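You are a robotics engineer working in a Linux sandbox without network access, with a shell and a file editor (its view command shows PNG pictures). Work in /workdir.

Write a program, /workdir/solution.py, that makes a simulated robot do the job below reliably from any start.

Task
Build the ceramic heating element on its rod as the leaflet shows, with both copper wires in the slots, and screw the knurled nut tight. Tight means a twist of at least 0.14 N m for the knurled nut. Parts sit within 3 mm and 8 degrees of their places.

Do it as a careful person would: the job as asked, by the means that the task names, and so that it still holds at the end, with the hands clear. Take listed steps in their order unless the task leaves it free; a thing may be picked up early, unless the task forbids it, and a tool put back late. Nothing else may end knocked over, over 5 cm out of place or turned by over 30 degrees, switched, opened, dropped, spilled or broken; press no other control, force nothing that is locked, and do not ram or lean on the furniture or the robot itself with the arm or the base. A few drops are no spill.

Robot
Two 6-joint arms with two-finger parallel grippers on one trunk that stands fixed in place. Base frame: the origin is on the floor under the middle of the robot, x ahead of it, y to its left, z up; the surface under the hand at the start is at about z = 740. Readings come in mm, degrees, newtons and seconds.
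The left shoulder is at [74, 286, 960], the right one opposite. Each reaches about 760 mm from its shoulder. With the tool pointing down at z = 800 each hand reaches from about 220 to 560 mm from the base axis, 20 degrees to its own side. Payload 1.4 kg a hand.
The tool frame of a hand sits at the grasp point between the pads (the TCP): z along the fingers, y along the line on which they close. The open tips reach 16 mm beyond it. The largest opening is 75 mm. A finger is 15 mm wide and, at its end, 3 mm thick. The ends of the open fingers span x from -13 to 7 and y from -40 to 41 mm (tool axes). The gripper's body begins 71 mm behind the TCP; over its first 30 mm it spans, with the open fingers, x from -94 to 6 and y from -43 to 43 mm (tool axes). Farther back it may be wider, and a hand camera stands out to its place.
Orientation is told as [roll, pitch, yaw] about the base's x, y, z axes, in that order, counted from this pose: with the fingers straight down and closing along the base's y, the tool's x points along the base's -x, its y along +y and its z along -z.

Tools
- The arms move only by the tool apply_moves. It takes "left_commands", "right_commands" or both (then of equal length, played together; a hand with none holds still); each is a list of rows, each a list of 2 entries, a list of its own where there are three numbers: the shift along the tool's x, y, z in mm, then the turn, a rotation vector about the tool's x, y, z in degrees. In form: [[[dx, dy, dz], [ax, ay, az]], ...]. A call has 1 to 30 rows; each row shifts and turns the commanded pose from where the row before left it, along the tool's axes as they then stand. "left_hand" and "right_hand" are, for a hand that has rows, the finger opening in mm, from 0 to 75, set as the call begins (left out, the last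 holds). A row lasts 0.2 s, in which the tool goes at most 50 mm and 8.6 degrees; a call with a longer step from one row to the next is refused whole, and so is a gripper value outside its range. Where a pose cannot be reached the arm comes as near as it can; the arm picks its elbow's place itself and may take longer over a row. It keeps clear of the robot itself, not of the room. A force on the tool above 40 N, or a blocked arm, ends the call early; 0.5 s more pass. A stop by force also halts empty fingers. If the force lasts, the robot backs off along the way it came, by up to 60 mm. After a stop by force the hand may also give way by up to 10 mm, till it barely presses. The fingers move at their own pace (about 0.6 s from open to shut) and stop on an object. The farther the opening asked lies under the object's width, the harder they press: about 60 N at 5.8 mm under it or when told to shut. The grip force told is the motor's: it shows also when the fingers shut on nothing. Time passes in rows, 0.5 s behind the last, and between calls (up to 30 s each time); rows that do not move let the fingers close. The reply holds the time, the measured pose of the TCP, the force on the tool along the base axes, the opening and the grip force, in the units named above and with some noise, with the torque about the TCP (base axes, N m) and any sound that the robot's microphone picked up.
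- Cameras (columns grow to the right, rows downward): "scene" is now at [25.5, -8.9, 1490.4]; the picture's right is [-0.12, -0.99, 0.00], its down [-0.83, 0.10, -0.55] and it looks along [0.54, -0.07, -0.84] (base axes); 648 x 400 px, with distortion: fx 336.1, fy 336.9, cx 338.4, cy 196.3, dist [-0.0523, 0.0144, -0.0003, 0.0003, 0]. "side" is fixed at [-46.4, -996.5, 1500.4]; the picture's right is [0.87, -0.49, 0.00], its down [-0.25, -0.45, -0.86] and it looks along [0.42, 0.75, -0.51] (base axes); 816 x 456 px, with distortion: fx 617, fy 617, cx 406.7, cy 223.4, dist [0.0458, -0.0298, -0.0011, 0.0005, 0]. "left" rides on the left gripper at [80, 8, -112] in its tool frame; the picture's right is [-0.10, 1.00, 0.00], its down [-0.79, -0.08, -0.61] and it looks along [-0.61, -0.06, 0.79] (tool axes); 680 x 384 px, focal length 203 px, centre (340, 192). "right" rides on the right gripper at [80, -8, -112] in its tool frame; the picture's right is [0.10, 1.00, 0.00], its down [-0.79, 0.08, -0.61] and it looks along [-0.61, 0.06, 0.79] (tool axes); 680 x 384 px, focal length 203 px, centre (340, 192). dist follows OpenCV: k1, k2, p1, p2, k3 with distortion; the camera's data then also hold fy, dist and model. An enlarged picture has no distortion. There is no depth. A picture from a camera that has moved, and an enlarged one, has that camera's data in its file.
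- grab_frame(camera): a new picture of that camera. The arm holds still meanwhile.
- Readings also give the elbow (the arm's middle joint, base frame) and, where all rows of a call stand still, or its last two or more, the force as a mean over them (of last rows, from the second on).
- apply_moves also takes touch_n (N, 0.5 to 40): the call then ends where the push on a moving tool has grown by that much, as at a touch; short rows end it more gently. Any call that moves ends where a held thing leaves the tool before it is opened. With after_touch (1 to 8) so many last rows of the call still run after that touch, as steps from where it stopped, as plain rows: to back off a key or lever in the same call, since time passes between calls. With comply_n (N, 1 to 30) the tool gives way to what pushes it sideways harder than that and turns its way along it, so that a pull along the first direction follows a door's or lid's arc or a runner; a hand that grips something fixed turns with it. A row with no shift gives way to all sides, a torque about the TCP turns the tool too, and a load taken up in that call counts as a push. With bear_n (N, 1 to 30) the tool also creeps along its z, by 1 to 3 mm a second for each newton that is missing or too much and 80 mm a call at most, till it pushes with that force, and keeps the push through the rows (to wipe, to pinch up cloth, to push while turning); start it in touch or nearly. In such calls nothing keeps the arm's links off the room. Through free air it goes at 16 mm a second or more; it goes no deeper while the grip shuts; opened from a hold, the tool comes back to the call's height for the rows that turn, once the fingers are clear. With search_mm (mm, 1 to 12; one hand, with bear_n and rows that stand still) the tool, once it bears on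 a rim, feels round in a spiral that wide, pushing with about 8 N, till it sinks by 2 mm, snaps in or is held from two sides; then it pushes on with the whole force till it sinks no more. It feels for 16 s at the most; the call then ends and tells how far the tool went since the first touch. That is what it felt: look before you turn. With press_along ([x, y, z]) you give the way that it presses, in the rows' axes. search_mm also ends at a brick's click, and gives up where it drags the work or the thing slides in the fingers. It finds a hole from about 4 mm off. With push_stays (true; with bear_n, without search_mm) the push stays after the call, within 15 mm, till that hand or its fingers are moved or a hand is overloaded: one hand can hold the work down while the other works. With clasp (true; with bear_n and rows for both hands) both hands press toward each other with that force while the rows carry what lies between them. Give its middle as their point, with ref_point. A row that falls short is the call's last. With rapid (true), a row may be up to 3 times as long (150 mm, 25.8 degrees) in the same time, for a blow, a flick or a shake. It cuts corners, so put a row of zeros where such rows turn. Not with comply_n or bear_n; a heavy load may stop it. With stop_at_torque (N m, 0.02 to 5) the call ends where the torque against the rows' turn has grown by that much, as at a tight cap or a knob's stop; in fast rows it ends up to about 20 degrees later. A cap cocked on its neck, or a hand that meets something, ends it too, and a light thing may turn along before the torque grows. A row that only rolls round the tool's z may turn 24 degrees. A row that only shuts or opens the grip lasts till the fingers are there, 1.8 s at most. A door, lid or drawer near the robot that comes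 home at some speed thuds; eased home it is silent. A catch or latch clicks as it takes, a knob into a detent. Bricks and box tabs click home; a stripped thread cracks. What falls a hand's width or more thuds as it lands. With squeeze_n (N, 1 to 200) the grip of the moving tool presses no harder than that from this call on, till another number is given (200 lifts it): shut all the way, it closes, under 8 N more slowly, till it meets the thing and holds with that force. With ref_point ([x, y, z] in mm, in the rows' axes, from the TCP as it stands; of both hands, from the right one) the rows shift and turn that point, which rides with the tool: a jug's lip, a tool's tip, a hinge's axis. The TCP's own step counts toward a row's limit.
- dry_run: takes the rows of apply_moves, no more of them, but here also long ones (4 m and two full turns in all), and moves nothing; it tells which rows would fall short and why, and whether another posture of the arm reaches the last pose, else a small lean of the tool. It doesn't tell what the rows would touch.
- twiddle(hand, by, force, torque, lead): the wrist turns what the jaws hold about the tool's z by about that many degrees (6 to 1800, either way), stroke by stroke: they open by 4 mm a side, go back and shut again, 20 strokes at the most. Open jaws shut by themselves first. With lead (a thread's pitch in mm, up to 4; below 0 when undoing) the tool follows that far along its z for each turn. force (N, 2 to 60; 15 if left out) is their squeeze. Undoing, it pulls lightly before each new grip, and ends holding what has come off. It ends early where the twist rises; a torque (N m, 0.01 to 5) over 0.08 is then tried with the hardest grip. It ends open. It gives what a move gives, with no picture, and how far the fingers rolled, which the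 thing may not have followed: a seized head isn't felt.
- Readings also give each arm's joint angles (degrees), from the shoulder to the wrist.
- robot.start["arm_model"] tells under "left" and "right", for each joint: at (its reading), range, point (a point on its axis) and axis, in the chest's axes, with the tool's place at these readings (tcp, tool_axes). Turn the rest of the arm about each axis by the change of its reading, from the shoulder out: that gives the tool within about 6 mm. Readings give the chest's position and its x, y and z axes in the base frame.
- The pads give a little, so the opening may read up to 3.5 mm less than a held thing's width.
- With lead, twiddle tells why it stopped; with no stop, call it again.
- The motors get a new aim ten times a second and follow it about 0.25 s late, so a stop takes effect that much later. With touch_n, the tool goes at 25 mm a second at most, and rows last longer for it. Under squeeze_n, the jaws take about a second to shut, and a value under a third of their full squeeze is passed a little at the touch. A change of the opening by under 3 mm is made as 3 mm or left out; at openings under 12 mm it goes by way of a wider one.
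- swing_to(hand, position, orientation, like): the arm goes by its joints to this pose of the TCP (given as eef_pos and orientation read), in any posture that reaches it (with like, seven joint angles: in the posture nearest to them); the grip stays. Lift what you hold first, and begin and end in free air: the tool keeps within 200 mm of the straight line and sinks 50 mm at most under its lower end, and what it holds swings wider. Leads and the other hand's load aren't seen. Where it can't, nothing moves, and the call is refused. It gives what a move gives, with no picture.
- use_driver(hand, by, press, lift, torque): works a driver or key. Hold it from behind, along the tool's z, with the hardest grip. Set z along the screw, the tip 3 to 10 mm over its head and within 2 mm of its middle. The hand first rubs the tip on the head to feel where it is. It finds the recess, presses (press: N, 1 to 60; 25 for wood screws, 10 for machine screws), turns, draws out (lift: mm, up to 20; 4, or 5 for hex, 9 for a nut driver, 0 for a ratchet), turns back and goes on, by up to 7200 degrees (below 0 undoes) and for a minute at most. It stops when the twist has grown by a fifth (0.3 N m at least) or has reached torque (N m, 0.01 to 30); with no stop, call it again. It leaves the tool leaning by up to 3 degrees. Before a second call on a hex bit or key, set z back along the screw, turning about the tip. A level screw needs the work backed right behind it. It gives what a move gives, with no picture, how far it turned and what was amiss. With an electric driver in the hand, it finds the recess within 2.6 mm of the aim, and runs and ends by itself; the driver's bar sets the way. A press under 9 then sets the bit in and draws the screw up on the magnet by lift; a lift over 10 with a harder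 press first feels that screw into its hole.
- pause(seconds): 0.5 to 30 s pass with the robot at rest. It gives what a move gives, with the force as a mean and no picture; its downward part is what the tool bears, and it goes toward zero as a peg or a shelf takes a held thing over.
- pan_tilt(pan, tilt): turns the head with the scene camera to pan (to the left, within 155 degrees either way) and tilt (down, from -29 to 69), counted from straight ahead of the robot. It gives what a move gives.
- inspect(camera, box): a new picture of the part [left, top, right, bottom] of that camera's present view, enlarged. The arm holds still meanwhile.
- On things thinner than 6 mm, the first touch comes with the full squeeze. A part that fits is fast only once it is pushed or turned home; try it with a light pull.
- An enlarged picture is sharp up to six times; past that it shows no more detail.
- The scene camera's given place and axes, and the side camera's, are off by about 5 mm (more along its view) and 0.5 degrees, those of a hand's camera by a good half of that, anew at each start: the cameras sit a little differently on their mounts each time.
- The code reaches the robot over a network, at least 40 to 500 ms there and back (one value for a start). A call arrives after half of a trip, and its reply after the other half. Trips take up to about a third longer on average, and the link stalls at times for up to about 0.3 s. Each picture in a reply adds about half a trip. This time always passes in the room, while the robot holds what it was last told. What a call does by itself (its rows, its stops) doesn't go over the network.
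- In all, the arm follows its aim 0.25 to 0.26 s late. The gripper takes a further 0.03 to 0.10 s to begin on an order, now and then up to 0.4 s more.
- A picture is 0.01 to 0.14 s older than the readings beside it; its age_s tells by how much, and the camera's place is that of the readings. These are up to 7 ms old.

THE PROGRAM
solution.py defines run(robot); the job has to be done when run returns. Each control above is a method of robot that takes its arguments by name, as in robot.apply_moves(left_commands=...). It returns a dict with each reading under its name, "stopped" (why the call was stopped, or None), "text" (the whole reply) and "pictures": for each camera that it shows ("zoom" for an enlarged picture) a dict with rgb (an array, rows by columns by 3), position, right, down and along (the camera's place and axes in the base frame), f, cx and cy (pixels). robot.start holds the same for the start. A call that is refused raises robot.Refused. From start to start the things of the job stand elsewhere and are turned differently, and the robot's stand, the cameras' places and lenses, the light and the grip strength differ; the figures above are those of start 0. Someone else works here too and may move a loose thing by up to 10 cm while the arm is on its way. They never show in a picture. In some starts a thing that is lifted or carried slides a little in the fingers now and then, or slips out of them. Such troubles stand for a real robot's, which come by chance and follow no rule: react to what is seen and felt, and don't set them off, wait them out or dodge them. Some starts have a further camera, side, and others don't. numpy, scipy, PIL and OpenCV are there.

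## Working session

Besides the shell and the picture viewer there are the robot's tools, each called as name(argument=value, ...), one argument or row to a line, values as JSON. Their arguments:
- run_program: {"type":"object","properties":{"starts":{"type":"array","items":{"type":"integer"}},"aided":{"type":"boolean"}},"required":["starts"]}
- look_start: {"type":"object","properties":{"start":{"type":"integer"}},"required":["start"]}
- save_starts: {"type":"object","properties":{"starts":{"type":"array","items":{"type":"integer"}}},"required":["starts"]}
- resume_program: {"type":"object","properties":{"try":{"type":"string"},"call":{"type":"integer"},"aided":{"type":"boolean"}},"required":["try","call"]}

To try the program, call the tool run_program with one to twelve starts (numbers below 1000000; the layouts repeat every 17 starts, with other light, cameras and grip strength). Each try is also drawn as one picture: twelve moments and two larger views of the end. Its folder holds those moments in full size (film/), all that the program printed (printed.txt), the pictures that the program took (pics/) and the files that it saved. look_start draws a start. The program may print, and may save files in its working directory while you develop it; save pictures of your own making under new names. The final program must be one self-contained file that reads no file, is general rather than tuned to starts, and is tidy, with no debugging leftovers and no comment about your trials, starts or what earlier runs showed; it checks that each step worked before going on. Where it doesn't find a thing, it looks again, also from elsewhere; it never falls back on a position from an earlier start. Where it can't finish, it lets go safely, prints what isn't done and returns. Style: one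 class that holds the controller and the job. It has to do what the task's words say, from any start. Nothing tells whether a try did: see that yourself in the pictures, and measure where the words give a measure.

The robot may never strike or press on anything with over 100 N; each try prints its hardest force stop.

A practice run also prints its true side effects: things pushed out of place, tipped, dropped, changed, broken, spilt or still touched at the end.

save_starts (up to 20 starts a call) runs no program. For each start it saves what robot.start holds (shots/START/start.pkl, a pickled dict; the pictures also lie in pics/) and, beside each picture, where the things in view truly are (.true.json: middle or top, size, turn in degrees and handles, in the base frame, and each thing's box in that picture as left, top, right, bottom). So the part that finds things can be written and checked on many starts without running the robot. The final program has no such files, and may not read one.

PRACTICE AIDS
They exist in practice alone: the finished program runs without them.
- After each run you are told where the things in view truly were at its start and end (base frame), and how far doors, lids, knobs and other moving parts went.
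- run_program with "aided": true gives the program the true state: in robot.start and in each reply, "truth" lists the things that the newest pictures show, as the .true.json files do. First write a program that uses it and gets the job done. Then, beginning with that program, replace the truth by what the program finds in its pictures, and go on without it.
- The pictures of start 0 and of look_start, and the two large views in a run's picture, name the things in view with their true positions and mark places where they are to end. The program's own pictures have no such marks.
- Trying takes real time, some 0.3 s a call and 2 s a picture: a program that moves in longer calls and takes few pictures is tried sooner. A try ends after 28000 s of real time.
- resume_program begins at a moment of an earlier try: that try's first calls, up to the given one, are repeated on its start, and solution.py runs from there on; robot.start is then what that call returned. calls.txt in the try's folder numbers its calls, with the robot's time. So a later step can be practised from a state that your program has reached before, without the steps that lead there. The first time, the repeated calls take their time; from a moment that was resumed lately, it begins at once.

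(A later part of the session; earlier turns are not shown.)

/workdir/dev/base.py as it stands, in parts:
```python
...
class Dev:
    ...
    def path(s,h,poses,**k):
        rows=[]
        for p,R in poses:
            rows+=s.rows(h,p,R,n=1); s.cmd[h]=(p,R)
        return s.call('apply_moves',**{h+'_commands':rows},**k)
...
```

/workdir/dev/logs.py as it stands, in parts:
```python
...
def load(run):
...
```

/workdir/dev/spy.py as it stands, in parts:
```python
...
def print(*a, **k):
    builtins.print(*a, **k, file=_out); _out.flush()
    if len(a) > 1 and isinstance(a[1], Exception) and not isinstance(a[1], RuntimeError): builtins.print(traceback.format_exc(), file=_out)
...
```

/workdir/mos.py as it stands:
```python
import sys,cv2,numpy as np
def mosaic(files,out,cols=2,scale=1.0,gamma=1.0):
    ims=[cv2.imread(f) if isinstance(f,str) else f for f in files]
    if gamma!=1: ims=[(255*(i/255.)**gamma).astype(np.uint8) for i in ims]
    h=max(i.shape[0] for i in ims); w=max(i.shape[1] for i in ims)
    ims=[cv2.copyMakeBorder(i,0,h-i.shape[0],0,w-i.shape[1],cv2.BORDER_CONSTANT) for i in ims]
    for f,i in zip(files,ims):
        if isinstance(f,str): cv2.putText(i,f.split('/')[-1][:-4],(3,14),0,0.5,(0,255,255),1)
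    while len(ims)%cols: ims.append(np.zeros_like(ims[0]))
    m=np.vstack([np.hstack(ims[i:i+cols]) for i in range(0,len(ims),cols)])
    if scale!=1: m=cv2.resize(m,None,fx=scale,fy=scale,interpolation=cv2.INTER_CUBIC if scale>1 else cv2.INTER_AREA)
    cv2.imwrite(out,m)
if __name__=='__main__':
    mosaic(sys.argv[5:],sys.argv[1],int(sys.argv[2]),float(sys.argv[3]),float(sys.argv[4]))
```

run_program(
  starts=[322,317,320,323,303,327,331,326,324,325],
  aided=true,
)

```text
start 322: the program ran to its end; ended at 170 s after 124 calls; force stops 0; side effects: none; picture: runs/048_start322/film.png
truly, at the start (base frame, mm): cold spacer middle [659.0, 27.0, 759.0], turned -62.0 degrees; wound bobbin middle [554.0, 206.0, 766.0], turned -111.0 degrees; wound bobbin middle [399.0, 154.0, 766.0], turned 72.0 degrees; wound bobbin middle [468.0, 249.0, 754.0], turned -129.0 degrees; end disc middle [550.0, -260.0, 767.0], turned -90.0 degrees; thick washer middle [460.0, -160.0, 763.0], turned -90.0 degrees; knurled nut middle [496.0, -330.0, 752.0], turned -4.0 degrees; blue t-shirt middle [472.0, -498.0, 784.0], its own corners (two of the hem, then the upper outer ends) [[378.0, -506.0, 743.0], [482.0, -479.0, 742.0], [391.0, -626.0, 752.0], [403.0, -438.0, 741.0]], the middle of its top edge [582.0, -529.0, 744.0], 12% lying open; folded blue t-shirt middle [381.0, -852.0, 769.0], turned -89.0 degrees; folded blue t-shirt middle [387.0, -848.0, 749.0], turned -91.0 degrees
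truly, at the end (base frame, mm): cold spacer middle [519.0, -50.0, 789.0], turned -89.0 degrees; wound bobbin middle [554.0, 206.0, 766.0], turned -111.0 degrees; wound bobbin middle [399.0, 154.0, 766.0], turned 72.0 degrees; wound bobbin middle [468.0, 249.0, 754.0], turned -129.0 degrees; end disc middle [550.0, -260.0, 767.0], turned -90.0 degrees; thick washer middle [460.0, -160.0, 763.0], turned -90.0 degrees; knurled nut middle [496.0, -330.0, 752.0], turned -4.0 degrees; blue t-shirt middle [472.0, -498.0, 784.0], its own corners (two of the hem, then the upper outer ends) [[378.0, -506.0, 743.0], [482.0, -479.0, 742.0], [391.0, -626.0, 752.0], [403.0, -438.0, 741.0]], the middle of its top edge [582.0, -529.0, 744.0], 12% lying open

start 317: the program ran to its end; ended at 155 s after 95 calls; force stops 0; side effects: none; picture: runs/048_start317/film.png
truly, at the start (base frame, mm): cold spacer middle [567.0, -207.0, 763.0], turned -16.0 degrees; wound bobbin middle [453.0, 157.0, 766.0], turned 130.0 degrees; wound bobbin middle [376.0, 120.0, 761.0], turned -122.0 degrees; wound bobbin middle [634.0, 117.0, 766.0], turned 152.0 degrees; end disc middle [550.0, -260.0, 767.0], turned -90.0 degrees; thick washer middle [460.0, -160.0, 763.0], turned -90.0 degrees; knurled nut middle [391.0, -80.0, 759.0], turned -35.0 degrees; element head middle [520.0, -50.0, 833.0], turned -90.0 degrees; blue t-shirt middle [472.0, -498.0, 784.0], its own corners (two of the hem, then the upper outer ends) [[378.0, -506.0, 743.0], [482.0, -479.0, 742.0], [391.0, -626.0, 752.0], [403.0, -438.0, 741.0]], the middle of its top edge [582.0, -529.0, 744.0], 12% lying open; element kit board middle [520.0, -50.0, 754.0], turned -90.0 degrees
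truly, at the end (base frame, mm): cold spacer middle [519.0, -50.0, 789.0], turned -90.0 degrees; wound bobbin middle [453.0, 157.0, 766.0], turned 130.0 degrees; wound bobbin middle [376.0, 119.0, 761.0], turned -122.0 degrees; wound bobbin middle [634.0, 117.0, 766.0], turned 152.0 degrees; end disc middle [550.0, -260.0, 767.0], turned -90.0 degrees; thick washer middle [460.0, -160.0, 763.0], turned -90.0 degrees; knurled nut middle [391.0, -80.0, 759.0], turned -35.0 degrees; blue t-shirt middle [472.0, -498.0, 784.0], its own corners (two of the hem, then the upper outer ends) [[378.0, -506.0, 743.0], [482.0, -479.0, 742.0], [391.0, -626.0, 752.0], [403.0, -438.0, 741.0]], the middle of its top edge [582.0, -529.0, 744.0], 12% lying open

start 320: the program ran to its end; ended at 111 s after 70 calls; force stops 0; side effects: none; picture: runs/048_start320/film.png
truly, at the start (base frame, mm): cold spacer middle [582.0, 95.0, 763.0], turned 87.0 degrees; wound bobbin middle [632.0, 46.0, 766.0], turned 94.0 degrees; wound bobbin middle [465.0, 260.0, 766.0], turned -172.0 degrees; wound bobbin middle [560.0, 293.0, 754.0], turned 68.0 degrees; end disc middle [550.0, -210.0, 767.0], turned -90.0 degrees; thick washer middle [460.0, -110.0, 763.0], turned -90.0 degrees; knurled nut middle [361.0, -113.0, 747.0], turned -15.0 degrees; element head middle [520.0, 0.0, 833.0], turned -90.0 degrees; element kit board middle [520.0, 0.0, 754.0], turned -90.0 degrees; blue t-shirt middle [472.0, -448.0, 784.0], its own corners (two of the hem, then the upper outer ends) [[378.0, -456.0, 743.0], [482.0, -429.0, 742.0], [391.0, -576.0, 752.0], [403.0, -388.0, 741.0]], the middle of its top edge [582.0, -479.0, 744.0], 12% lying open
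truly, at the end (base frame, mm): cold spacer middle [520.0, 0.0, 789.0], turned 94.0 degrees; wound bobbin middle [632.0, 46.0, 766.0], turned 94.0 degrees; wound bobbin middle [465.0, 260.0, 766.0], turned -172.0 degrees; wound bobbin middle [560.0, 293.0, 754.0], turned 68.0 degrees; end disc middle [550.0, -210.0, 767.0], turned -90.0 degrees; thick washer middle [460.0, -110.0, 763.0], turned -90.0 degrees; knurled nut middle [361.0, -113.0, 747.0], turned -15.0 degrees; blue t-shirt middle [472.0, -448.0, 784.0], its own corners (two of the hem, then the upper outer ends) [[378.0, -456.0, 743.0], [482.0, -429.0, 742.0], [391.0, -576.0, 752.0], [403.0, -388.0, 741.0]], the middle of its top edge [582.0, -479.0, 744.0], 12% lying open

start 323: the program ran to its end; ended at 102 s after 77 calls; force stops 0; side effects: none; picture: runs/048_start323/film.png
truly, at the start (base frame, mm): cold spacer middle [382.0, 55.0, 760.0], turned 141.0 degrees; wound bobbin middle [493.0, 160.0, 766.0], turned -31.0 degrees; wound bobbin middle [571.0, -28.0, 766.0], turned 73.0 degrees; wound bobbin middle [686.0, -137.0, 757.0], turned -87.0 degrees; end disc middle [550.0, -310.0, 767.0], turned -90.0 degrees; thick washer middle [460.0, -210.0, 763.0], turned -90.0 degrees; knurled nut middle [396.0, -57.0, 759.0], turned -78.0 degrees; element head middle [520.0, -100.0, 833.0], turned -90.0 degrees; element kit board middle [520.0, -100.0, 754.0], turned -90.0 degrees; blue t-shirt middle [472.0, -548.0, 784.0], its own corners (two of the hem, then the upper outer ends) [[378.0, -556.0, 743.0], [482.0, -529.0, 742.0], [391.0, -676.0, 752.0], [403.0, -488.0, 741.0]], the middle of its top edge [582.0, -579.0, 744.0], 12% lying open
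truly, at the end (base frame, mm): cold spacer middle [519.0, -101.0, 789.0], turned 89.0 degrees; wound bobbin middle [493.0, 160.0, 766.0], turned -31.0 degrees; wound bobbin middle [571.0, -28.0, 766.0], turned 73.0 degrees; wound bobbin middle [686.0, -137.0, 757.0], turned -87.0 degrees; end disc middle [550.0, -310.0, 767.0], turned -90.0 degrees; thick washer middle [460.0, -210.0, 763.0], turned -90.0 degrees; knurled nut middle [396.0, -57.0, 759.0], turned -78.0 degrees; blue t-shirt middle [472.0, -548.0, 784.0], its own corners (two of the hem, then the upper outer ends) [[378.0, -556.0, 743.0], [482.0, -529.0, 742.0], [391.0, -676.0, 752.0], [403.0, -488.0, 741.0]], the middle of its top edge [582.0, -579.0, 744.0], 12% lying open

start 303: the program ran to its end; ended at 125 s after 68 calls; force stops 0; side effects: none; picture: runs/048_start303/film.png
truly, at the start (base frame, mm): cold spacer middle [582.0, 95.0, 763.0], turned 87.0 degrees; wound bobbin middle [632.0, 46.0, 766.0], turned 94.0 degrees; wound bobbin middle [465.0, 260.0, 766.0], turned -172.0 degrees; wound bobbin middle [560.0, 293.0, 754.0], turned 68.0 degrees; end disc middle [550.0, -210.0, 767.0], turned -90.0 degrees; thick washer middle [460.0, -110.0, 763.0], turned -90.0 degrees; knurled nut middle [361.0, -113.0, 747.0], turned -15.0 degrees; blue t-shirt middle [472.0, -448.0, 784.0], its own corners (two of the hem, then the upper outer ends) [[378.0, -456.0, 743.0], [482.0, -429.0, 742.0], [391.0, -576.0, 752.0], [403.0, -388.0, 741.0]], the middle of its top edge [582.0, -479.0, 744.0], 12% lying open; folded blue t-shirt middle [381.0, -802.0, 769.0], turned -89.0 degrees; folded blue t-shirt middle [387.0, -798.0, 749.0], turned -91.0 degrees
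truly, at the end (base frame, mm): cold spacer middle [521.0, 0.0, 789.0], turned 91.0 degrees; wound bobbin middle [632.0, 46.0, 766.0], turned 94.0 degrees; wound bobbin middle [465.0, 260.0, 766.0], turned -172.0 degrees; wound bobbin middle [560.0, 293.0, 754.0], turned 68.0 degrees; end disc middle [550.0, -210.0, 767.0], turned -90.0 degrees; thick washer middle [460.0, -110.0, 763.0], turned -90.0 degrees; knurled nut middle [361.0, -113.0, 747.0], turned -15.0 degrees; blue t-shirt middle [472.0, -448.0, 784.0], its own corners (two of the hem, then the upper outer ends) [[378.0, -456.0, 743.0], [482.0, -429.0, 742.0], [391.0, -576.0, 752.0], [403.0, -388.0, 741.0]], the middle of its top edge [582.0, -479.0, 744.0], 12% lying open

start 327: the program ran to its end; ended at 106 s after 66 calls; force stops 0; side effects: none; picture: runs/048_start327/film.png
truly, at the start (base frame, mm): cold spacer middle [569.0, -308.0, 751.0], turned -11.0 degrees; wound bobbin middle [573.0, -81.0, 766.0], turned 169.0 degrees; wound bobbin middle [461.0, 229.0, 766.0], turned -165.0 degrees; wound bobbin middle [584.0, 214.0, 766.0], turned 56.0 degrees; end disc middle [550.0, -210.0, 767.0], turned -90.0 degrees; thick washer middle [460.0, -110.0, 763.0], turned -90.0 degrees; knurled nut middle [370.0, -33.0, 747.0], turned 41.0 degrees; blue t-shirt middle [472.0, -448.0, 784.0], its own corners (two of the hem, then the upper outer ends) [[378.0, -456.0, 743.0], [482.0, -429.0, 742.0], [391.0, -576.0, 752.0], [403.0, -388.0, 741.0]], the middle of its top edge [582.0, -479.0, 744.0], 12% lying open; folded blue t-shirt middle [381.0, -802.0, 769.0], turned -89.0 degrees; folded blue t-shirt middle [387.0, -798.0, 749.0], turned -91.0 degrees
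truly, at the end (base frame, mm): cold spacer middle [519.0, 0.0, 789.0], turned 87.0 degrees; wound bobbin middle [573.0, -81.0, 766.0], turned 169.0 degrees; wound bobbin middle [461.0, 229.0, 766.0], turned -165.0 degrees; wound bobbin middle [584.0, 214.0, 766.0], turned 56.0 degrees; end disc middle [550.0, -210.0, 767.0], turned -90.0 degrees; thick washer middle [460.0, -110.0, 763.0], turned -90.0 degrees; knurled nut middle [370.0, -33.0, 747.0], turned 41.0 degrees; blue t-shirt middle [472.0, -448.0, 784.0], its own corners (two of the hem, then the upper outer ends) [[378.0, -456.0, 743.0], [482.0, -429.0, 742.0], [391.0, -576.0, 752.0], [403.0, -388.0, 741.0]], the middle of its top edge [582.0, -479.0, 744.0], 12% lying open

start 331: the program ran to its end; ended at 157 s after 74 calls; force stops 0; side effects: none; picture: runs/048_start331/film.png
truly, at the start (base frame, mm): cold spacer middle [631.0, 189.0, 763.0], turned 15.0 degrees; wound bobbin middle [552.0, 241.0, 766.0], turned 51.0 degrees; wound bobbin middle [540.0, 125.0, 766.0], turned 151.0 degrees; wound bobbin middle [447.0, 208.0, 766.0], turned -11.0 degrees; end disc middle [550.0, -210.0, 767.0], turned -90.0 degrees; thick washer middle [460.0, -110.0, 763.0], turned -90.0 degrees; knurled nut middle [400.0, 37.0, 759.0], turned -75.0 degrees; blue t-shirt middle [472.0, -448.0, 784.0], its own corners (two of the hem, then the upper outer ends) [[378.0, -456.0, 743.0], [482.0, -429.0, 742.0], [391.0, -576.0, 752.0], [403.0, -388.0, 741.0]], the middle of its top edge [582.0, -479.0, 744.0], 12% lying open; folded blue t-shirt middle [381.0, -802.0, 769.0], turned -89.0 degrees; folded blue t-shirt middle [387.0, -798.0, 749.0], turned -91.0 degrees
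truly, at the end (base frame, mm): cold spacer middle [521.0, -1.0, 789.0], turned 93.0 degrees; wound bobbin middle [552.0, 241.0, 766.0], turned 51.0 degrees; wound bobbin middle [540.0, 125.0, 766.0], turned 151.0 degrees; wound bobbin middle [447.0, 208.0, 766.0], turned -11.0 degrees; end disc middle [550.0, -210.0, 767.0], turned -90.0 degrees; thick washer middle [460.0, -110.0, 763.0], turned -90.0 degrees; knurled nut middle [400.0, 37.0, 759.0], turned -75.0 degrees; blue t-shirt middle [472.0, -448.0, 784.0], its own corners (two of the hem, then the upper outer ends) [[378.0, -456.0, 743.0], [482.0, -429.0, 742.0], [391.0, -576.0, 752.0], [403.0, -388.0, 741.0]], the middle of its top edge [582.0, -479.0, 744.0], 12% lying open

start 326: the program ran to its end; ended at 129 s after 82 calls; force stops 0; side effects: none; picture: runs/048_start326/film.png
truly, at the start (base frame, mm): cold spacer middle [624.0, -198.0, 763.0], turned -177.0 degrees; wound bobbin middle [472.0, 154.0, 766.0], turned 71.0 degrees; wound bobbin middle [408.0, 180.0, 766.0], turned -130.0 degrees; wound bobbin middle [525.0, 188.0, 766.0], turned -2.0 degrees; end disc middle [550.0, -210.0, 767.0], turned -90.0 degrees; thick washer middle [460.0, -110.0, 763.0], turned -90.0 degrees; knurled nut middle [372.0, -66.0, 747.0], turned 1.0 degrees; element head middle [520.0, 0.0, 833.0], turned -90.0 degrees; blue t-shirt middle [472.0, -448.0, 784.0], its own corners (two of the hem, then the upper outer ends) [[378.0, -456.0, 743.0], [482.0, -429.0, 742.0], [391.0, -576.0, 752.0], [403.0, -388.0, 741.0]], the middle of its top edge [582.0, -479.0, 744.0], 12% lying open; element kit board middle [520.0, 0.0, 754.0], turned -90.0 degrees
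truly, at the end (base frame, mm): cold spacer middle [520.0, -1.0, 789.0], turned -92.0 degrees; wound bobbin middle [472.0, 154.0, 766.0], turned 71.0 degrees; wound bobbin middle [408.0, 180.0, 766.0], turned -130.0 degrees; wound bobbin middle [525.0, 188.0, 766.0], turned -2.0 degrees; end disc middle [550.0, -210.0, 767.0], turned -90.0 degrees; thick washer middle [460.0, -110.0, 763.0], turned -90.0 degrees; knurled nut middle [372.0, -66.0, 747.0], turned 1.0 degrees; blue t-shirt middle [472.0, -448.0, 784.0], its own corners (two of the hem, then the upper outer ends) [[378.0, -456.0, 743.0], [482.0, -429.0, 742.0], [391.0, -576.0, 752.0], [403.0, -388.0, 741.0]], the middle of its top edge [582.0, -479.0, 744.0], 12% lying open

start 324: the program ran to its end; ended at 99 s after 68 calls; force stops 0; side effects: none; picture: runs/048_start324/film.png
truly, at the start (base frame, mm): cold spacer middle [503.0, 117.0, 763.0], turned 6.0 degrees; wound bobbin middle [411.0, 176.0, 766.0], turned 101.0 degrees; wound bobbin middle [479.0, 189.0, 766.0], turned 7.0 degrees; wound bobbin middle [569.0, -74.0, 766.0], turned -65.0 degrees; end disc middle [550.0, -210.0, 767.0], turned -90.0 degrees; thick washer middle [460.0, -110.0, 763.0], turned -90.0 degrees; knurled nut middle [509.0, -163.0, 759.0], turned -168.0 degrees; blue t-shirt middle [472.0, -448.0, 784.0], its own corners (two of the hem, then the upper outer ends) [[378.0, -456.0, 743.0], [482.0, -429.0, 742.0], [391.0, -576.0, 752.0], [403.0, -388.0, 741.0]], the middle of its top edge [582.0, -479.0, 744.0], 12% lying open; element head middle [520.0, 0.0, 833.0], turned -90.0 degrees; element kit board middle [520.0, 0.0, 754.0], turned -90.0 degrees; folded blue t-shirt middle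 [381.0, -802.0, 769.0], turned -89.0 degrees; folded blue t-shirt middle [387.0, -798.0, 749.0], turned -91.0 degrees
truly, at the end (base frame, mm): cold spacer middle [519.0, 0.0, 789.0], turned 92.0 degrees; wound bobbin middle [411.0, 176.0, 766.0], turned 101.0 degrees; wound bobbin middle [479.0, 189.0, 766.0], turned 7.0 degrees; wound bobbin middle [569.0, -74.0, 766.0], turned -65.0 degrees; end disc middle [550.0, -210.0, 767.0], turned -90.0 degrees; thick washer middle [460.0, -110.0, 763.0], turned -90.0 degrees; knurled nut middle [509.0, -163.0, 759.0], turned -168.0 degrees; blue t-shirt middle [472.0, -448.0, 784.0], its own corners (two of the hem, then the upper outer ends) [[378.0, -456.0, 743.0], [482.0, -429.0, 742.0], [391.0, -576.0, 752.0], [403.0, -388.0, 741.0]], the middle of its top edge [582.0, -479.0, 744.0], 12% lying open

start 325: the program ran to its end; ended at 162 s after 77 calls; force stops 0; side effects: none; picture: runs/048_start325/film.png
truly, at the start (base frame, mm): cold spacer middle [513.0, 13.0, 763.0], turned -66.0 degrees; wound bobbin middle [608.0, -222.0, 766.0], turned 89.0 degrees; wound bobbin middle [471.0, 128.0, 766.0], turned 112.0 degrees; wound bobbin middle [625.0, -94.0, 766.0], turned 67.0 degrees; end disc middle [550.0, -310.0, 767.0], turned -90.0 degrees; thick washer middle [460.0, -210.0, 763.0], turned -90.0 degrees; knurled nut middle [394.0, -264.0, 759.0], turned 111.0 degrees; element head middle [520.0, -100.0, 833.0], turned -90.0 degrees; element kit board middle [520.0, -100.0, 754.0], turned -90.0 degrees; blue t-shirt middle [472.0, -548.0, 784.0], its own corners (two of the hem, then the upper outer ends) [[378.0, -556.0, 743.0], [482.0, -529.0, 742.0], [391.0, -676.0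, 752.0], [403.0, -488.0, 741.0]], the middle of its top edge [582.0, -579.0, 744.0], 12% lying open
truly, at the end (base frame, mm): cold spacer middle [520.0, -99.0, 789.0], turned -94.0 degrees; wound bobbin middle [608.0, -222.0, 766.0], turned 89.0 degrees; wound bobbin middle [471.0, 128.0, 766.0], turned 112.0 degrees; wound bobbin middle [625.0, -94.0, 766.0], turned 67.0 degrees; end disc middle [550.0, -310.0, 767.0], turned -90.0 degrees; thick washer middle [460.0, -210.0, 763.0], turned -90.0 degrees; knurled nut middle [394.0, -264.0, 759.0], turned 111.0 degrees; blue t-shirt middle [472.0, -548.0, 784.0], its own corners (two of the hem, then the upper outer ends) [[378.0, -556.0, 743.0], [482.0, -529.0, 742.0], [391.0, -676.0, 752.0], [403.0, -488.0, 741.0]], the middle of its top edge [582.0, -579.0, 744.0], 12% lying open
```

```bash
cd /workdir && cp bak/final_b.py solution.py; for d in runs/048_*; do echo == $d; grep -E "PLAN|RELEASE|SEAT|!!|Setback|ENTER|Trace" $d/out.txt | cut -c1-170; done
```

```text
== runs/048_start303
[30 48s] PLAN cold spacer [578.  92. 763.] left direct yaw -28 lean 50 cost 1.0 [ 7.  0. 15.] 2.1
[56 105s] ENTER cold spacer True [-1.5 -0.7 -6.9]
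[64 117s] RELEASE [(520, -1, 807, 90, 2)] [(520, 0, 833, -90, 0)] [ 6.5  0.1 12.4] 50
[68 124s] SEAT cold spacer 0.5 off 3.9 [ 3.7 -0.3  1.5  0.4  0.6  0.6] [(521, 0, 789, 91, 0)] [(520, 0, 833, -90, 0)]
== runs/048_start317
[29 39s] PLAN cold spacer [ 572. -213.  763.] right direct yaw 52 lean 46 cost 1.4 [ 7.  0. 15.] 1.9
  !! stopped 42 apply_moves stopped in row 5 (right hand): the held thing left the tool; the commanded pose is now the measured one
Setback: stopped in row 5 (right hand): the held thing left the tool; the commanded pose is now the measured one
[47 73s] SEAT cold spacer -0.08 off 7.7 [ -0.1   7.7   0.2  10.2   2.  157.7] [(559, -207, 763, -12, 0)] [(520, -50, 833, -90, 0)]
[58 73s] PLAN cold spacer [ 565. -213.  763.] right direct yaw 88 lean 46 cost 3.9 [ 7.  0. 15.] 3.7
[84 139s] ENTER cold spacer True [ 0.3 -0.5 -6.4]
[91 148s] RELEASE [(519, -50, 811, -90, 1)] [(520, -50, 833, -90, 0)] [ 8.4 -0.1 14.1] 46
[95 155s] SEAT cold spacer 0.51 off 2.8 [ 1.9  1.2  1.7  0.  -0.1 -0.2] [(519, -50, 789, -90, 0)] [(520, -50, 833, -90, 0)]
== runs/048_start320
[30 37s] PLAN cold spacer [595. 103. 763.] left direct yaw -28 lean 50 cost 1.0 [ 7.  0. 15.] 1.7
[59 95s] ENTER cold spacer True [-0.9 -1.5 -7.9]
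[66 104s] RELEASE [(520, 0, 803, 94, 1)] [(520, 0, 833, -90, 0)] [ 6.7 -0.3 14.9] 50
[70 110s] SEAT cold spacer 0.51 off 2.2 [ 1.6 -0.7  1.4  0.5 -0.2  4.5] [(520, 0, 789, 94, 0)] [(520, 0, 833, -90, 0)]
== runs/048_start322
[38 50s] PLAN cold spacer [660.  24. 759.] left REGRASP yaw -31 lean 50 cost 10.1 [ 8. -0. 13.] 2.5
[59 82s] RELEASE [(603, 101, 770, -118, 30)] [(520, -50, 833, -90, 0)] [ 9.3 -0.1 11.9] 82
[63 88s] SEAT cold spacer -0.08 off 3.6 [-0.5 -3.5 -0.5 -2.5  8.9 42.9] [(602, 111, 763, -120, 0)] [(520, -50, 833, -90, 0)]
[83 88s] PLAN cold spacer [604. 108. 763.] left direct yaw -32 lean 50 cost 1.8 [ 7. -0. 15.] 0.9
[112 154s] ENTER cold spacer True [ -1.6  -1.5 -10.5]
[120 163s] RELEASE [(521, -51, 804, -89, 1)] [(520, -50, 833, -90, 0)] [ 7.3  0.  13.8] 50
[124 170s] SEAT cold spacer 0.51 off 1.9 [ 1.4  0.9  0.9 -0.  -0.1  0.3] [(519, -50, 789, -89, 0)] [(520, -50, 833, -90, 0)]
== runs/048_start323
[38 39s] PLAN cold spacer [386.  56. 760.] right direct yaw 59 lean 55 cost 5.6 [ 7.  0. 17.] 3.6
[65 87s] ENTER cold spacer True [ -0.9   1.5 -11.1]
[73 96s] RELEASE [(519, -101, 811, 89, 1)] [(520, -100, 833, -90, 0)] [ 5.4  0.  17.4] 45
[77 102s] SEAT cold spacer 0.48 off 1.9 [ 1.5  0.5  0.9  1.8 -0.8  0.1] [(519, -101, 789, 89, 0)] [(520, -100, 833, -90, 0)]
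== runs/048_start324
[30 35s] PLAN cold spacer [496. 113. 763.] left direct yaw -96 lean 46 cost 1.6 [ 6.  0. 13.] 2.9
[56 84s] ENTER cold spacer True [-1.1 -1.7 -8. ]
[64 92s] RELEASE [(520, -1, 814, 90, 2)] [(520, 0, 833, -90, 0)] [ 5.5 -0.4 11.4] 46
[68 99s] SEAT cold spacer 0.5 off 2.0 [ 2.7 -0.3 -0.3  0.1  0.5  1.7] [(519, 0, 789, 92, 0)] [(520, 0, 833, -90, 0)]
== runs/048_start325
[39 101s] PLAN cold spacer [512.  20. 763.] right direct yaw -7 lean 50 cost 1.0 [ 7.  0. 15.] 1.2
[66 147s] ENTER cold spacer True [-0.9 -0.8 -4.7]
[73 155s] RELEASE [(521, -100, 805, -91, 1)] [(520, -100, 833, -90, 0)] [ 5.7  0.1 13.3] 50
[77 162s] SEAT cold spacer 0.53 off 2.9 [ 1.8  2.3  0.   0.4  0.2 -3.9] [(520, -99, 789, -94, 0)] [(520, -100, 833, -90, 0)]
== runs/048_start326
[42 47s] PLAN cold spacer [ 611. -190.  763.] right direct yaw -42 lean 50 cost 2.5 [ 7.  0. 15.] 3.1
[71 112s] ENTER cold spacer True [ 1.7 -0.9 -5.5]
[78 122s] RELEASE [(520, 0, 802, -90, 3)] [(520, 0, 833, -90, 0)] [ 8.4  0.3 14.8] 50
[82 128s] SEAT cold spacer 0.54 off 1.6 [ 0.9 -0.6  1.2  0.1  0.4 -2.1] [(520, -1, 789, -92, 0)] [(520, 0, 833, -90, 0)]
== runs/048_start327
[30 40s] PLAN cold spacer [ 572. -308.  751.] right direct yaw -73 lean 46 cost 6.7 [ 7.  0. 15.] 2.5
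[55 89s] ENTER cold spacer True [ 0.8 -1.5 -7.6]
[62 99s] RELEASE [(520, -1, 812, 91, 1)] [(520, 0, 833, -90, 0)] [ 6.8  0.3 14.4] 46
[66 105s] SEAT cold spacer 0.55 off 2.6 [ 1.8 -0.3  1.9 -0.1  0.1 -3. ] [(519, 0, 789, 87, 0)] [(520, 0, 833, -90, 0)]
== runs/048_start331
[32 54s] PLAN cold spacer [631. 200. 763.] left direct yaw -53 lean 50 cost 1.9 [ 6.  0. 13.] 1.9
[62 134s] ENTER cold spacer True [ -0.8  -0.4 -10.9]
[70 147s] RELEASE [(520, -1, 808, 89, 3)] [(520, 0, 833, -90, 0)] [ 5.2 -0.2 10.9] 50
[74 156s] SEAT cold spacer 0.39 off 3.4 [ 3.2 -1.6  0.6  0.6  0.1  3.6] [(521, -1, 789, 93, 0)] [(520, 0, 833, -90, 0)]
```

```bash
cd /workdir && cat > dev/t63.py <<'EOF'
import sys,glob,pickle,re,numpy as np
A=[];B=[]
for d in sorted(sum((glob.glob('/workdir/runs/%s*'%a) for a in sys.argv[1:]),[])):
    try: L=pickle.load(open(d+'/log.pkl','rb'))
    except: continue
    H={}; 
    for i,e in enumerate(L):
        for t in e[2].get('truth',[]):
            if t['name'] in('cold spacer','wound bobbin') and abs(t['centre'][0]-520)<3 and int(t['centre'][2]) in(789,814,842,870) and t['tilt']%180<2 and (t['name']=='cold spacer')==(t['centre'][2]==789):
                y=int(t['yaw']%180-90); h=H.setdefault(int(t['centre'][2]),[])
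                if not h or h[-1][1]!=y: h.append((i,y))
    for z,h in H.items():
        A.append(h[0][1]); B.append(h[-1][1])
        if max(abs(y) for _,y in h)>=5: print(d[-12:],z,h,[v[0][0] for v in H.values()])
print(len(A),np.bincount(np.abs(A)),np.bincount(np.abs(B)))
EOF
python3 dev/t63.py 025 026 027 028 029 031
```

```text
s/025_start0 789 [(49, 5)] [49, 84, 118]
/025_start16 870 [(304, -6), (507, -7), (536, -6), (554, -5), (598, -6), (608, -5), (609, -6), (614, -5), (615, -6), (616, -5), (622, -6), (624, -5), (628, -6), (638, -5), (640, -6), (641, -5), (661, -6), (663, -7), (665, -6), (668, -5), (670, -6), (672, -7)] [139, 176, 239, 304]
s/025_start2 814 [(94, -4), (128, -5), (259, -6), (331, -5), (332, -6), (349, -5), (350, -6), (379, -5), (380, -6), (397, -5), (398, -6), (403, -5), (404, -6), (432, -5), (433, -6), (456, -7), (461, -4), (462, -5), (467, -6)] [56, 94, 128, 165]
s/025_start7 789 [(85, -5), (334, -4), (358, -5), (394, -6), (497, -5), (500, -6), (504, -7), (508, -6), (510, -7), (512, -8), (515, -7), (525, -8), (530, -7), (536, -6), (540, -7), (544, -6), (545, -7), (548, -6), (554, -5), (556, -6), (566, -5), (621, -6), (624, -7), (626, -6), (666, -7), (682, -6)] [85, 123]
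s/025_start7 814 [(123, -1), (318, 0), (322, 1), (366, 0), (371, 1), (373, 0), (383, -1), (386, 0), (388, -1), (394, -2), (502, -3), (504, -4), (506, -5), (510, -6), (512, -8), (515, -5), (517, -6), (521, -5), (523, -7), (532, -6), (534, -7), (536, -6), (540, -7), (544, -6), (545, -7), (548, -6), (554, -5), (556, -6), (566, -4), (613, -5), (616, -6), (624, -7), (626, -6), (643, -7), (648, -6), (666, -7), (682, -6)] [85, 123]
/026_start12 814 [(97, -1), (126, -3), (345, -4), (384, -3), (385, -4), (400, -3), (414, -4), (416, -3), (443, -4), (471, -3), (475, -4), (477, -3), (487, -4), (493, -3), (501, -4), (507, -3), (516, -4), (522, -3), (530, -4), (537, -3), (545, -4), (552, -3), (553, -4), (558, -3), (574, -4), (587, -3), (588, -4), (616, -3), (617, -4), (645, -3), (660, -4), (703, -3), (704, -4), (709, -3), (720, -4), (732, -3), (733, -4), (761, -3), (762, -4), (790, -3), (791, -4), (926, -3), (947, -4), (949, -5), (990, -3), (991, -5)] [62, 97, 131, 187]
/026_start15 814 [(114, 0), (147, 7)] [76, 114, 151, 189]
s/026_start7 789 [(54, -3), (84, -4), (227, -3), (247, -4), (325, -5), (461, -4), (469, -5)] [54, 89, 149, 187]
s/026_start8 789 [(56, -3), (256, -4), (302, -3), (303, -4), (326, -3), (327, -4), (333, -5), (338, -4), (339, -5), (344, -4), (386, -3), (387, -4), (402, -3), (408, -4), (421, -3), (422, -4), (426, -3), (451, -4), (454, -3), (468, -4), (479, -3), (480, -4), (489, -5)] [56, 91, 126, 161]
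s/026_start9 870 [(216, 0), (379, 1), (390, 2), (396, 3), (398, 5), (400, 6), (401, 7), (404, 8), (508, 7), (527, 6), (553, 5), (557, 6), (559, 5), (563, 6), (565, 5), (577, 4), (611, 6), (612, 4), (623, 5), (624, 4), (629, 5), (630, 4), (647, 5), (650, 4), (659, 5), (671, 4), (685, 5), (692, 4), (705, 5), (712, 4), (718, 5), (719, 4)] [49, 98, 131, 216]
027_start214 789 [(58, 5), (515, 4)] [58, 94, 130, 203]
027_start217 870 [(170, 5), (270, 4), (340, 5), (341, 3), (346, 5), (347, 3), (352, 5), (353, 4), (358, 5), (359, 4), (394, 5), (395, 4), (402, 3), (406, 4), (407, 3), (412, 4), (470, 5), (472, 4)] [64, 99, 134, 170]
027_start220 870 [(265, -3), (402, -4), (438, -5), (444, -4), (450, -5), (461, -4), (468, -5), (479, -4), (485, -3), (486, -4), (585, -3), (587, -4), (594, -5), (595, -4)] [99, 133, 169, 265]
028_start223 789 [(179, -4), (752, -5)] [179, 267, 305, 430]
031_start245 814 [(99, -1), (152, 8), (156, 7), (158, 6), (290, 5), (307, 4), (312, 5), (319, 4), (325, 5), (355, 4), (360, 5), (390, 6), (391, 5), (432, 6), (433, 5), (434, 6), (439, 5)] [64, 99, 158, 196]
031_start247 814 [(121, -1), (158, 0), (161, 6), (162, 5), (328, 4), (340, 5), (341, 4), (370, 5), (377, 4), (382, 5), (383, 4), (394, 5), (425, 4), (430, 5), (431, 4), (436, 5), (437, 4), (442, 5), (443, 4), (448, 5), (449, 4), (455, 5), (468, 4), (481, 5), (482, 4), (483, 5), (500, 4), (508, 5), (509, 4), (510, 5), (527, 4), (539, 5), (553, 4)] [61, 121, 164, 209]
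031_start247 870 [(209, -3), (312, -4), (370, -3), (377, -4), (383, -5), (388, -4), (406, -3), (407, -4), (448, -3), (449, -4)] [61, 121, 164, 209]
212 [71 90 26 17  3  4  1] [36 88 38 31  8  6  3  2]
```

```bash
cd /workdir && cat > dev/t64.py <<'EOF'
import sys,glob,pickle,re,numpy as np
def show(run,a,b):
    L=pickle.load(open('/workdir/runs/'+run+'/log.pkl','rb')); print('==',run); h='left'
    for i in range(a,b):
        n,k,r,_=L[i]
        for hh in('left','right'):
            if hh+'_commands' in k: h=hh
        T=[(t['name'][-4:],*map(int,t['centre']),int(t['yaw']%180-90),t['tilt']) for t in r.get('truth',[]) if t['name'] in('cold spacer','wound bobbin','element head') and abs(t['centre'][0]-520)<9 and t['centre'][2]>780]
        print(i,n[:3],h[0],len(k.get(h+'_commands',[])),k.get(h+'_hand',''),r.get(h+'_eef_pos'),r.get(h+'_orientation'),str(T).replace("'",'').replace(', ',','))
show('031_start247',152,165); show('031_start245',145,159); show('026_start15',140,152)
EOF
python3 dev/t64.py
```

```text
== 031_start247
152 app r 15  [520.0, 39.4, 934.0] [-0.8, -37.8, 28.5] [(acer,519,50,789,2,0),(bbin,520,49,814,-1,0),(bbin,516,50,934,0,1),(head,520,50,833,0,0)]
153 app r 15  [520.8, 36.7, 933.7] [-1.1, -37.6, 28.5] [(acer,519,50,789,2,0),(bbin,520,49,814,-1,0),(bbin,517,48,934,0,1),(head,520,50,833,0,0)]
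154 app r 15  [522.2, 36.3, 937.6] [-1.0, -38.0, 28.4] [(acer,519,50,789,2,0),(bbin,520,49,814,-1,0),(bbin,518,47,938,0,1),(head,520,50,833,0,0)]
155 app r 15  [520.3, 37.6, 934.9] [-0.9, -37.9, 28.3] [(acer,519,50,789,2,0),(bbin,520,49,814,-1,0),(bbin,516,49,936,0,1),(head,520,50,833,0,0)]
156 app r 6  [521.0, 39.1, 916.2] [-1.3, -36.5, 28.6] [(acer,519,50,789,2,1),(bbin,519,49,814,-1,1),(bbin,517,50,916,0,1),(head,519,50,833,0,1)]
157 ins r 0  None None [(acer,519,50,789,2,1),(bbin,519,49,814,-1,1),(bbin,517,50,916,0,1),(head,519,50,833,0,1)]
158 app r 3  [523.3, 38.7, 903.0] [-1.2, -36.8, 28.5] [(acer,519,50,789,2,0),(bbin,519,49,814,0,0),(bbin,518,50,903,0,1),(head,519,50,833,0,0)]
159 app r 1  [523.1, 39.1, 900.7] [-1.2, -36.8, 28.5] [(acer,519,50,789,2,0),(bbin,519,49,814,0,0),(bbin,518,50,902,0,1),(head,519,50,833,0,0)]
160 app r 2  [523.5, 39.2, 888.6] [-1.4, -36.9, 28.6] [(acer,519,50,789,2,0),(bbin,519,49,814,0,0),(bbin,518,49,889,0,1),(head,519,50,833,0,0)]
161 app r 1  [522.8, 40.4, 882.5] [-1.4, -37.1, 28.7] [(acer,520,50,789,1,0),(bbin,519,50,814,6,0),(bbin,519,50,884,0,1),(head,519,50,833,0,0)]
162 app r 6  [524.1, 39.3, 856.6] [-1.4, -37.0, 28.5] [(acer,520,50,789,1,0),(bbin,519,50,814,5,0),(bbin,519,49,858,0,1),(head,519,50,833,0,0)]
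163 app r 2  [523.1, 40.8, 845.2] [-1.3, -36.9, 28.6] [(acer,520,50,789,1,0),(bbin,519,50,814,5,0),(bbin,519,50,847,0,1),(head,519,50,833,0,0)]
164 app r 1 61.0 [524.0, 40.2, 845.2] [-1.3, -37.0, 28.5] [(acer,520,50,789,1,0),(bbin,519,50,814,5,0),(bbin,519,49,842,-1,0),(head,519,50,833,0,0)]
== 031_start245
145 ins l 0  None None [(acer,520,-1,789,1,0),(bbin,519,0,814,-1,0),(bbin,518,-1,937,1,0),(head,520,0,833,0,0)]
146 app l 15  [520.2, 1.9, 946.7] [0.1, -46.3, -27.9] [(acer,520,-1,789,1,0),(bbin,519,0,814,-1,0),(bbin,522,0,936,0,0),(head,520,0,833,0,0)]
147 app l 15  [518.1, 0.4, 943.5] [0.3, -45.7, -28.4] [(acer,520,-1,789,1,0),(bbin,519,0,814,-1,0),(bbin,520,-1,933,0,1),(head,520,0,833,0,0)]
148 app l 15  [518.1, 2.3, 941.5] [0.3, -45.5, -28.3] [(acer,520,-1,789,1,0),(bbin,519,0,814,-1,0),(bbin,520,1,931,0,1),(head,520,0,833,0,0)]
149 app l 15  [518.6, 1.3, 942.7] [0.3, -45.7, -28.3] [(acer,520,-1,789,1,0),(bbin,519,0,814,-1,0),(bbin,520,0,932,0,1),(head,520,0,833,0,0)]
150 app l 6  [517.8, 0.5, 928.4] [0.5, -44.2, -28.5] [(acer,520,-1,789,1,0),(bbin,519,0,814,-1,0),(bbin,520,0,919,0,2),(head,520,0,833,0,0)]
151 ins l 0  None None [(acer,520,-1,789,1,0),(bbin,519,0,814,-1,0),(bbin,520,0,918,0,2),(head,520,0,833,0,0)]
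152 app l 4  [519.0, 0.8, 913.1] [0.6, -44.0, -28.4] [(acer,519,-1,789,-2,0),(bbin,520,0,814,8,0),(bbin,520,-1,903,0,2),(head,520,0,833,0,0)]
153 app l 1  [519.1, 1.0, 907.8] [0.6, -43.9, -28.4] [(acer,519,-1,789,-2,0),(bbin,520,0,814,8,0),(bbin,520,-1,898,0,2),(head,520,-1,833,0,0)]
154 app l 2  [519.3, 1.5, 899.4] [0.5, -44.2, -28.3] [(acer,519,-1,789,-2,0),(bbin,520,0,814,8,0),(bbin,520,-1,890,0,2),(head,520,-1,833,0,0)]
155 app l 1  [519.1, 1.5, 894.6] [0.5, -44.2, -28.3] [(acer,519,-1,789,-2,0),(bbin,520,0,814,8,0),(bbin,520,-1,885,0,2),(head,520,-1,833,0,0)]
156 app l 6  [518.9, 1.4, 863.8] [0.5, -44.1, -28.3] [(acer,520,-1,789,-2,0),(bbin,520,0,814,7,0),(bbin,520,-1,854,0,2),(head,520,-1,833,1,0)]
157 app l 2  [518.9, 1.1, 854.4] [0.5, -44.1, -28.3] [(acer,520,-1,789,-2,0),(bbin,520,0,814,7,0),(bbin,520,-1,844,0,2),(head,520,-1,833,1,0)]
158 app l 1 61.0 [518.7, 0.9, 854.2] [0.6, -44.0, -28.4] [(acer,520,-1,789,-2,0),(bbin,520,0,814,6,0),(bbin,520,0,842,0,0),(head,520,-1,833,1,0)]
== 026_start15
140 app l 15  [515.2, 45.8, 961.8] [1.2, -50.3, -32.7] [(acer,521,50,789,3,0),(bbin,520,50,814,0,0),(bbin,519,52,931,0,0),(head,520,50,833,0,0)]
141 app l 15  [516.2, 45.1, 962.2] [1.5, -50.3, -33.0] [(acer,521,50,789,3,0),(bbin,520,50,814,0,0),(bbin,520,51,931,0,0),(head,520,50,833,0,0)]
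142 app l 15  [515.3, 44.1, 963.3] [1.4, -50.7, -32.8] [(acer,521,50,789,3,0),(bbin,520,50,814,0,0),(bbin,520,50,932,0,0),(head,520,50,833,0,0)]
143 app l 6  [515.2, 43.4, 948.9] [1.2, -49.1, -32.7] [(acer,521,50,789,3,0),(bbin,520,50,814,0,0),(bbin,519,50,919,0,1),(head,520,50,833,0,0)]
144 ins l 0  None None [(acer,521,50,789,3,0),(bbin,520,50,814,0,0),(bbin,519,50,919,0,1),(head,520,50,833,0,0)]
145 app l 4  [516.3, 43.0, 934.4] [1.2, -49.1, -32.7] [(acer,521,50,789,3,0),(bbin,520,50,814,0,0),(bbin,520,49,905,0,1),(head,520,50,833,0,0)]
146 app l 1  [516.1, 42.9, 929.0] [1.2, -49.1, -32.7] [(acer,521,50,789,3,0),(bbin,520,50,814,0,0),(bbin,520,49,899,0,1),(head,520,50,833,0,0)]
147 app l 2  [516.6, 43.3, 918.8] [1.2, -49.1, -32.6] [(acer,519,50,789,0,0),(bbin,520,49,814,7,0),(bbin,520,49,889,0,1),(head,520,50,833,0,0)]
148 app l 1  [516.0, 42.3, 912.2] [1.2, -49.0, -32.7] [(acer,519,50,789,0,0),(bbin,520,49,814,7,0),(bbin,520,49,882,0,1),(head,520,50,833,0,0)]
149 app l 6  [516.0, 42.7, 883.3] [1.2, -49.1, -32.7] [(acer,519,50,789,0,0),(bbin,520,49,814,7,0),(bbin,520,49,853,0,1),(head,520,50,833,0,0)]
150 app l 2  [515.8, 42.5, 874.6] [1.2, -48.9, -32.7] [(acer,519,50,789,0,0),(bbin,520,49,814,7,0),(bbin,520,49,845,0,2),(head,520,50,833,0,0)]
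151 app l 1 61.0 [515.8, 42.3, 873.8] [1.2, -48.9, -32.7] [(acer,519,50,789,0,0),(bbin,520,49,814,7,0),(bbin,520,50,842,0,0),(head,520,50,833,0,0)]
```

```bash
cd /workdir && sed -n '/PLAN cold/,/Setback/p' runs/048_start317/out.txt | head -12 | cut -c1-190; python3 - <<'EOF'
import sys,glob,pickle,numpy as np,cv2
sys.path.insert(0,'/workdir')
from mos import mosaic
L=pickle.load(open('/workdir/runs/048_start317/log.pkl','rb')); h='right'
for i in range(38,45):
    n,k,r,_=L[i]
    print(i,n[:3],len(k.get(h+'_commands',[])),k.get(h+'_hand',''),r.get('t'),r.get(h+'_eef_pos'),r.get(h+'_finger_gap'),r.get(h+'_finger_force'),[(t['centre'],t['yaw'],t['tilt']) for t in r.get('truth',[]) if t['name']=='cold spacer'])
F=sorted(glob.glob('runs/048_start317/v00*_acer.jpg')); print(F)
mosaic([f for f in F if f[-13:-9] in ('0040',)]+F[-4:-1],'pics/m2.png',2,.8)
EOF
```

```text
[29 39s] PLAN cold spacer [ 572. -213.  763.] right direct yaw 52 lean 46 cost 1.4 [ 7.  0. 15.] 1.9
[31 43s] sight r spacer 30 sc 0.87 ag 0.80 [-6.3  0.7  3.1  1.4  1.5 -0.7] grip [48.2  7.5 45.2] gap 56.0 [(567, -207, 763, -16, 0)]
[33 49s]   settle 1 True [ 0.6  1.3  2.5  0.  -0.4  0.2]
[34 49s] sight r spacer 8 sc 0.74 ag 0.64 [ 0.6  0.3  0.  -0.1  0.1 -0. ] grip [27.5 -0.3 33.3] gap 56.0 [(567, -207, 763, -16, 0)]
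[37 58s]   settle 3 True [-1.4  0.1 -1.6 -0.   0.2 -0. ]
[38 58s] sight r spacer 8 sc 0.69 ag 0.54 [ 0.8 -0.4  0.1  0.  -0.   0.1] grip [ 4.8 -2.1 14.1] gap 56.0 [(567, -207, 763, -16, 0)]
[39 62s]   settle 1 True [-0.8  0.5  0.  -0.   0.1  0.2]
[40 62s] sight r spacer 8 sc 0.69 ag 0.55 [ 0.1 -0.4  0.1 -0.   0.  -0.1] grip [ 6.8 -1.3 14.7] gap 56.0 [(567, -207, 763, -16, 0)]
  !! stopped 42 apply_moves stopped in row 5 (right hand): the held thing left the tool; the commanded pose is now the measured one
Setback: stopped in row 5 (right hand): the held thing left the tool; the commanded pose is now the measured one
[58 73s] PLAN cold spacer [ 565. -213.  763.] right direct yaw 88 lean 46 cost 3.9 [ 7.  0. 15.] 3.7
[60 92s] sight r spacer 30 sc 0.86 ag 0.76 [-8.1  2.6  4.5  0.9  1.8 -0.6] grip [35.3  8.6 50.7] gap 56.0 [(559, -207, 763, -12, 0)]
38 ins 0  None None None None [([567.0, -207.0, 763.0], -16.0, 0)]
39 app 15  61.8 [563.2, -211.5, 778.5] 56.0 0.1 [([567.0, -207.0, 763.0], -16.0, 0)]
40 ins 0  None None None None [([567.0, -207.0, 763.0], -16.0, 0)]
41 app 1 0.0 64.1 [563.8, -211.5, 779.0] 34.6 20.8 [([566.0, -207.0, 763.0], -15.0, 0)]
42 app 5  65.8 [561.1, -211.8, 822.2] 23.0 0.0 [([559.0, -207.0, 763.0], -12.0, 0)]
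43 pau 0  67.5 [560.9, -211.6, 821.9] 0.0 43.6 [([559.0, -207.0, 763.0], -12.0, 0)]
44 app 0  68.4 [560.9, -211.6, 821.9] 0.0 43.9 [([559.0, -207.0, 763.0], -12.0, 0)]
['runs/048_start317/v0031_acer.jpg', 'runs/048_start317/v0034_acer.jpg', 'runs/048_start317/v0038_acer.jpg', 'runs/048_start317/v0040_acer.jpg', 'runs/048_start317/v0060_acer.jpg', 'runs/048_start317/v0063_acer.jpg', 'runs/048_start317/v0066_acer.jpg', 'runs/048_start317/v0069_acer.jpg', 'runs/048_start317/v0071_acer.jpg', 'runs/048_start317/v0077_acer.jpg', 'runs/048_start317/v0084_acer.jpg']
```

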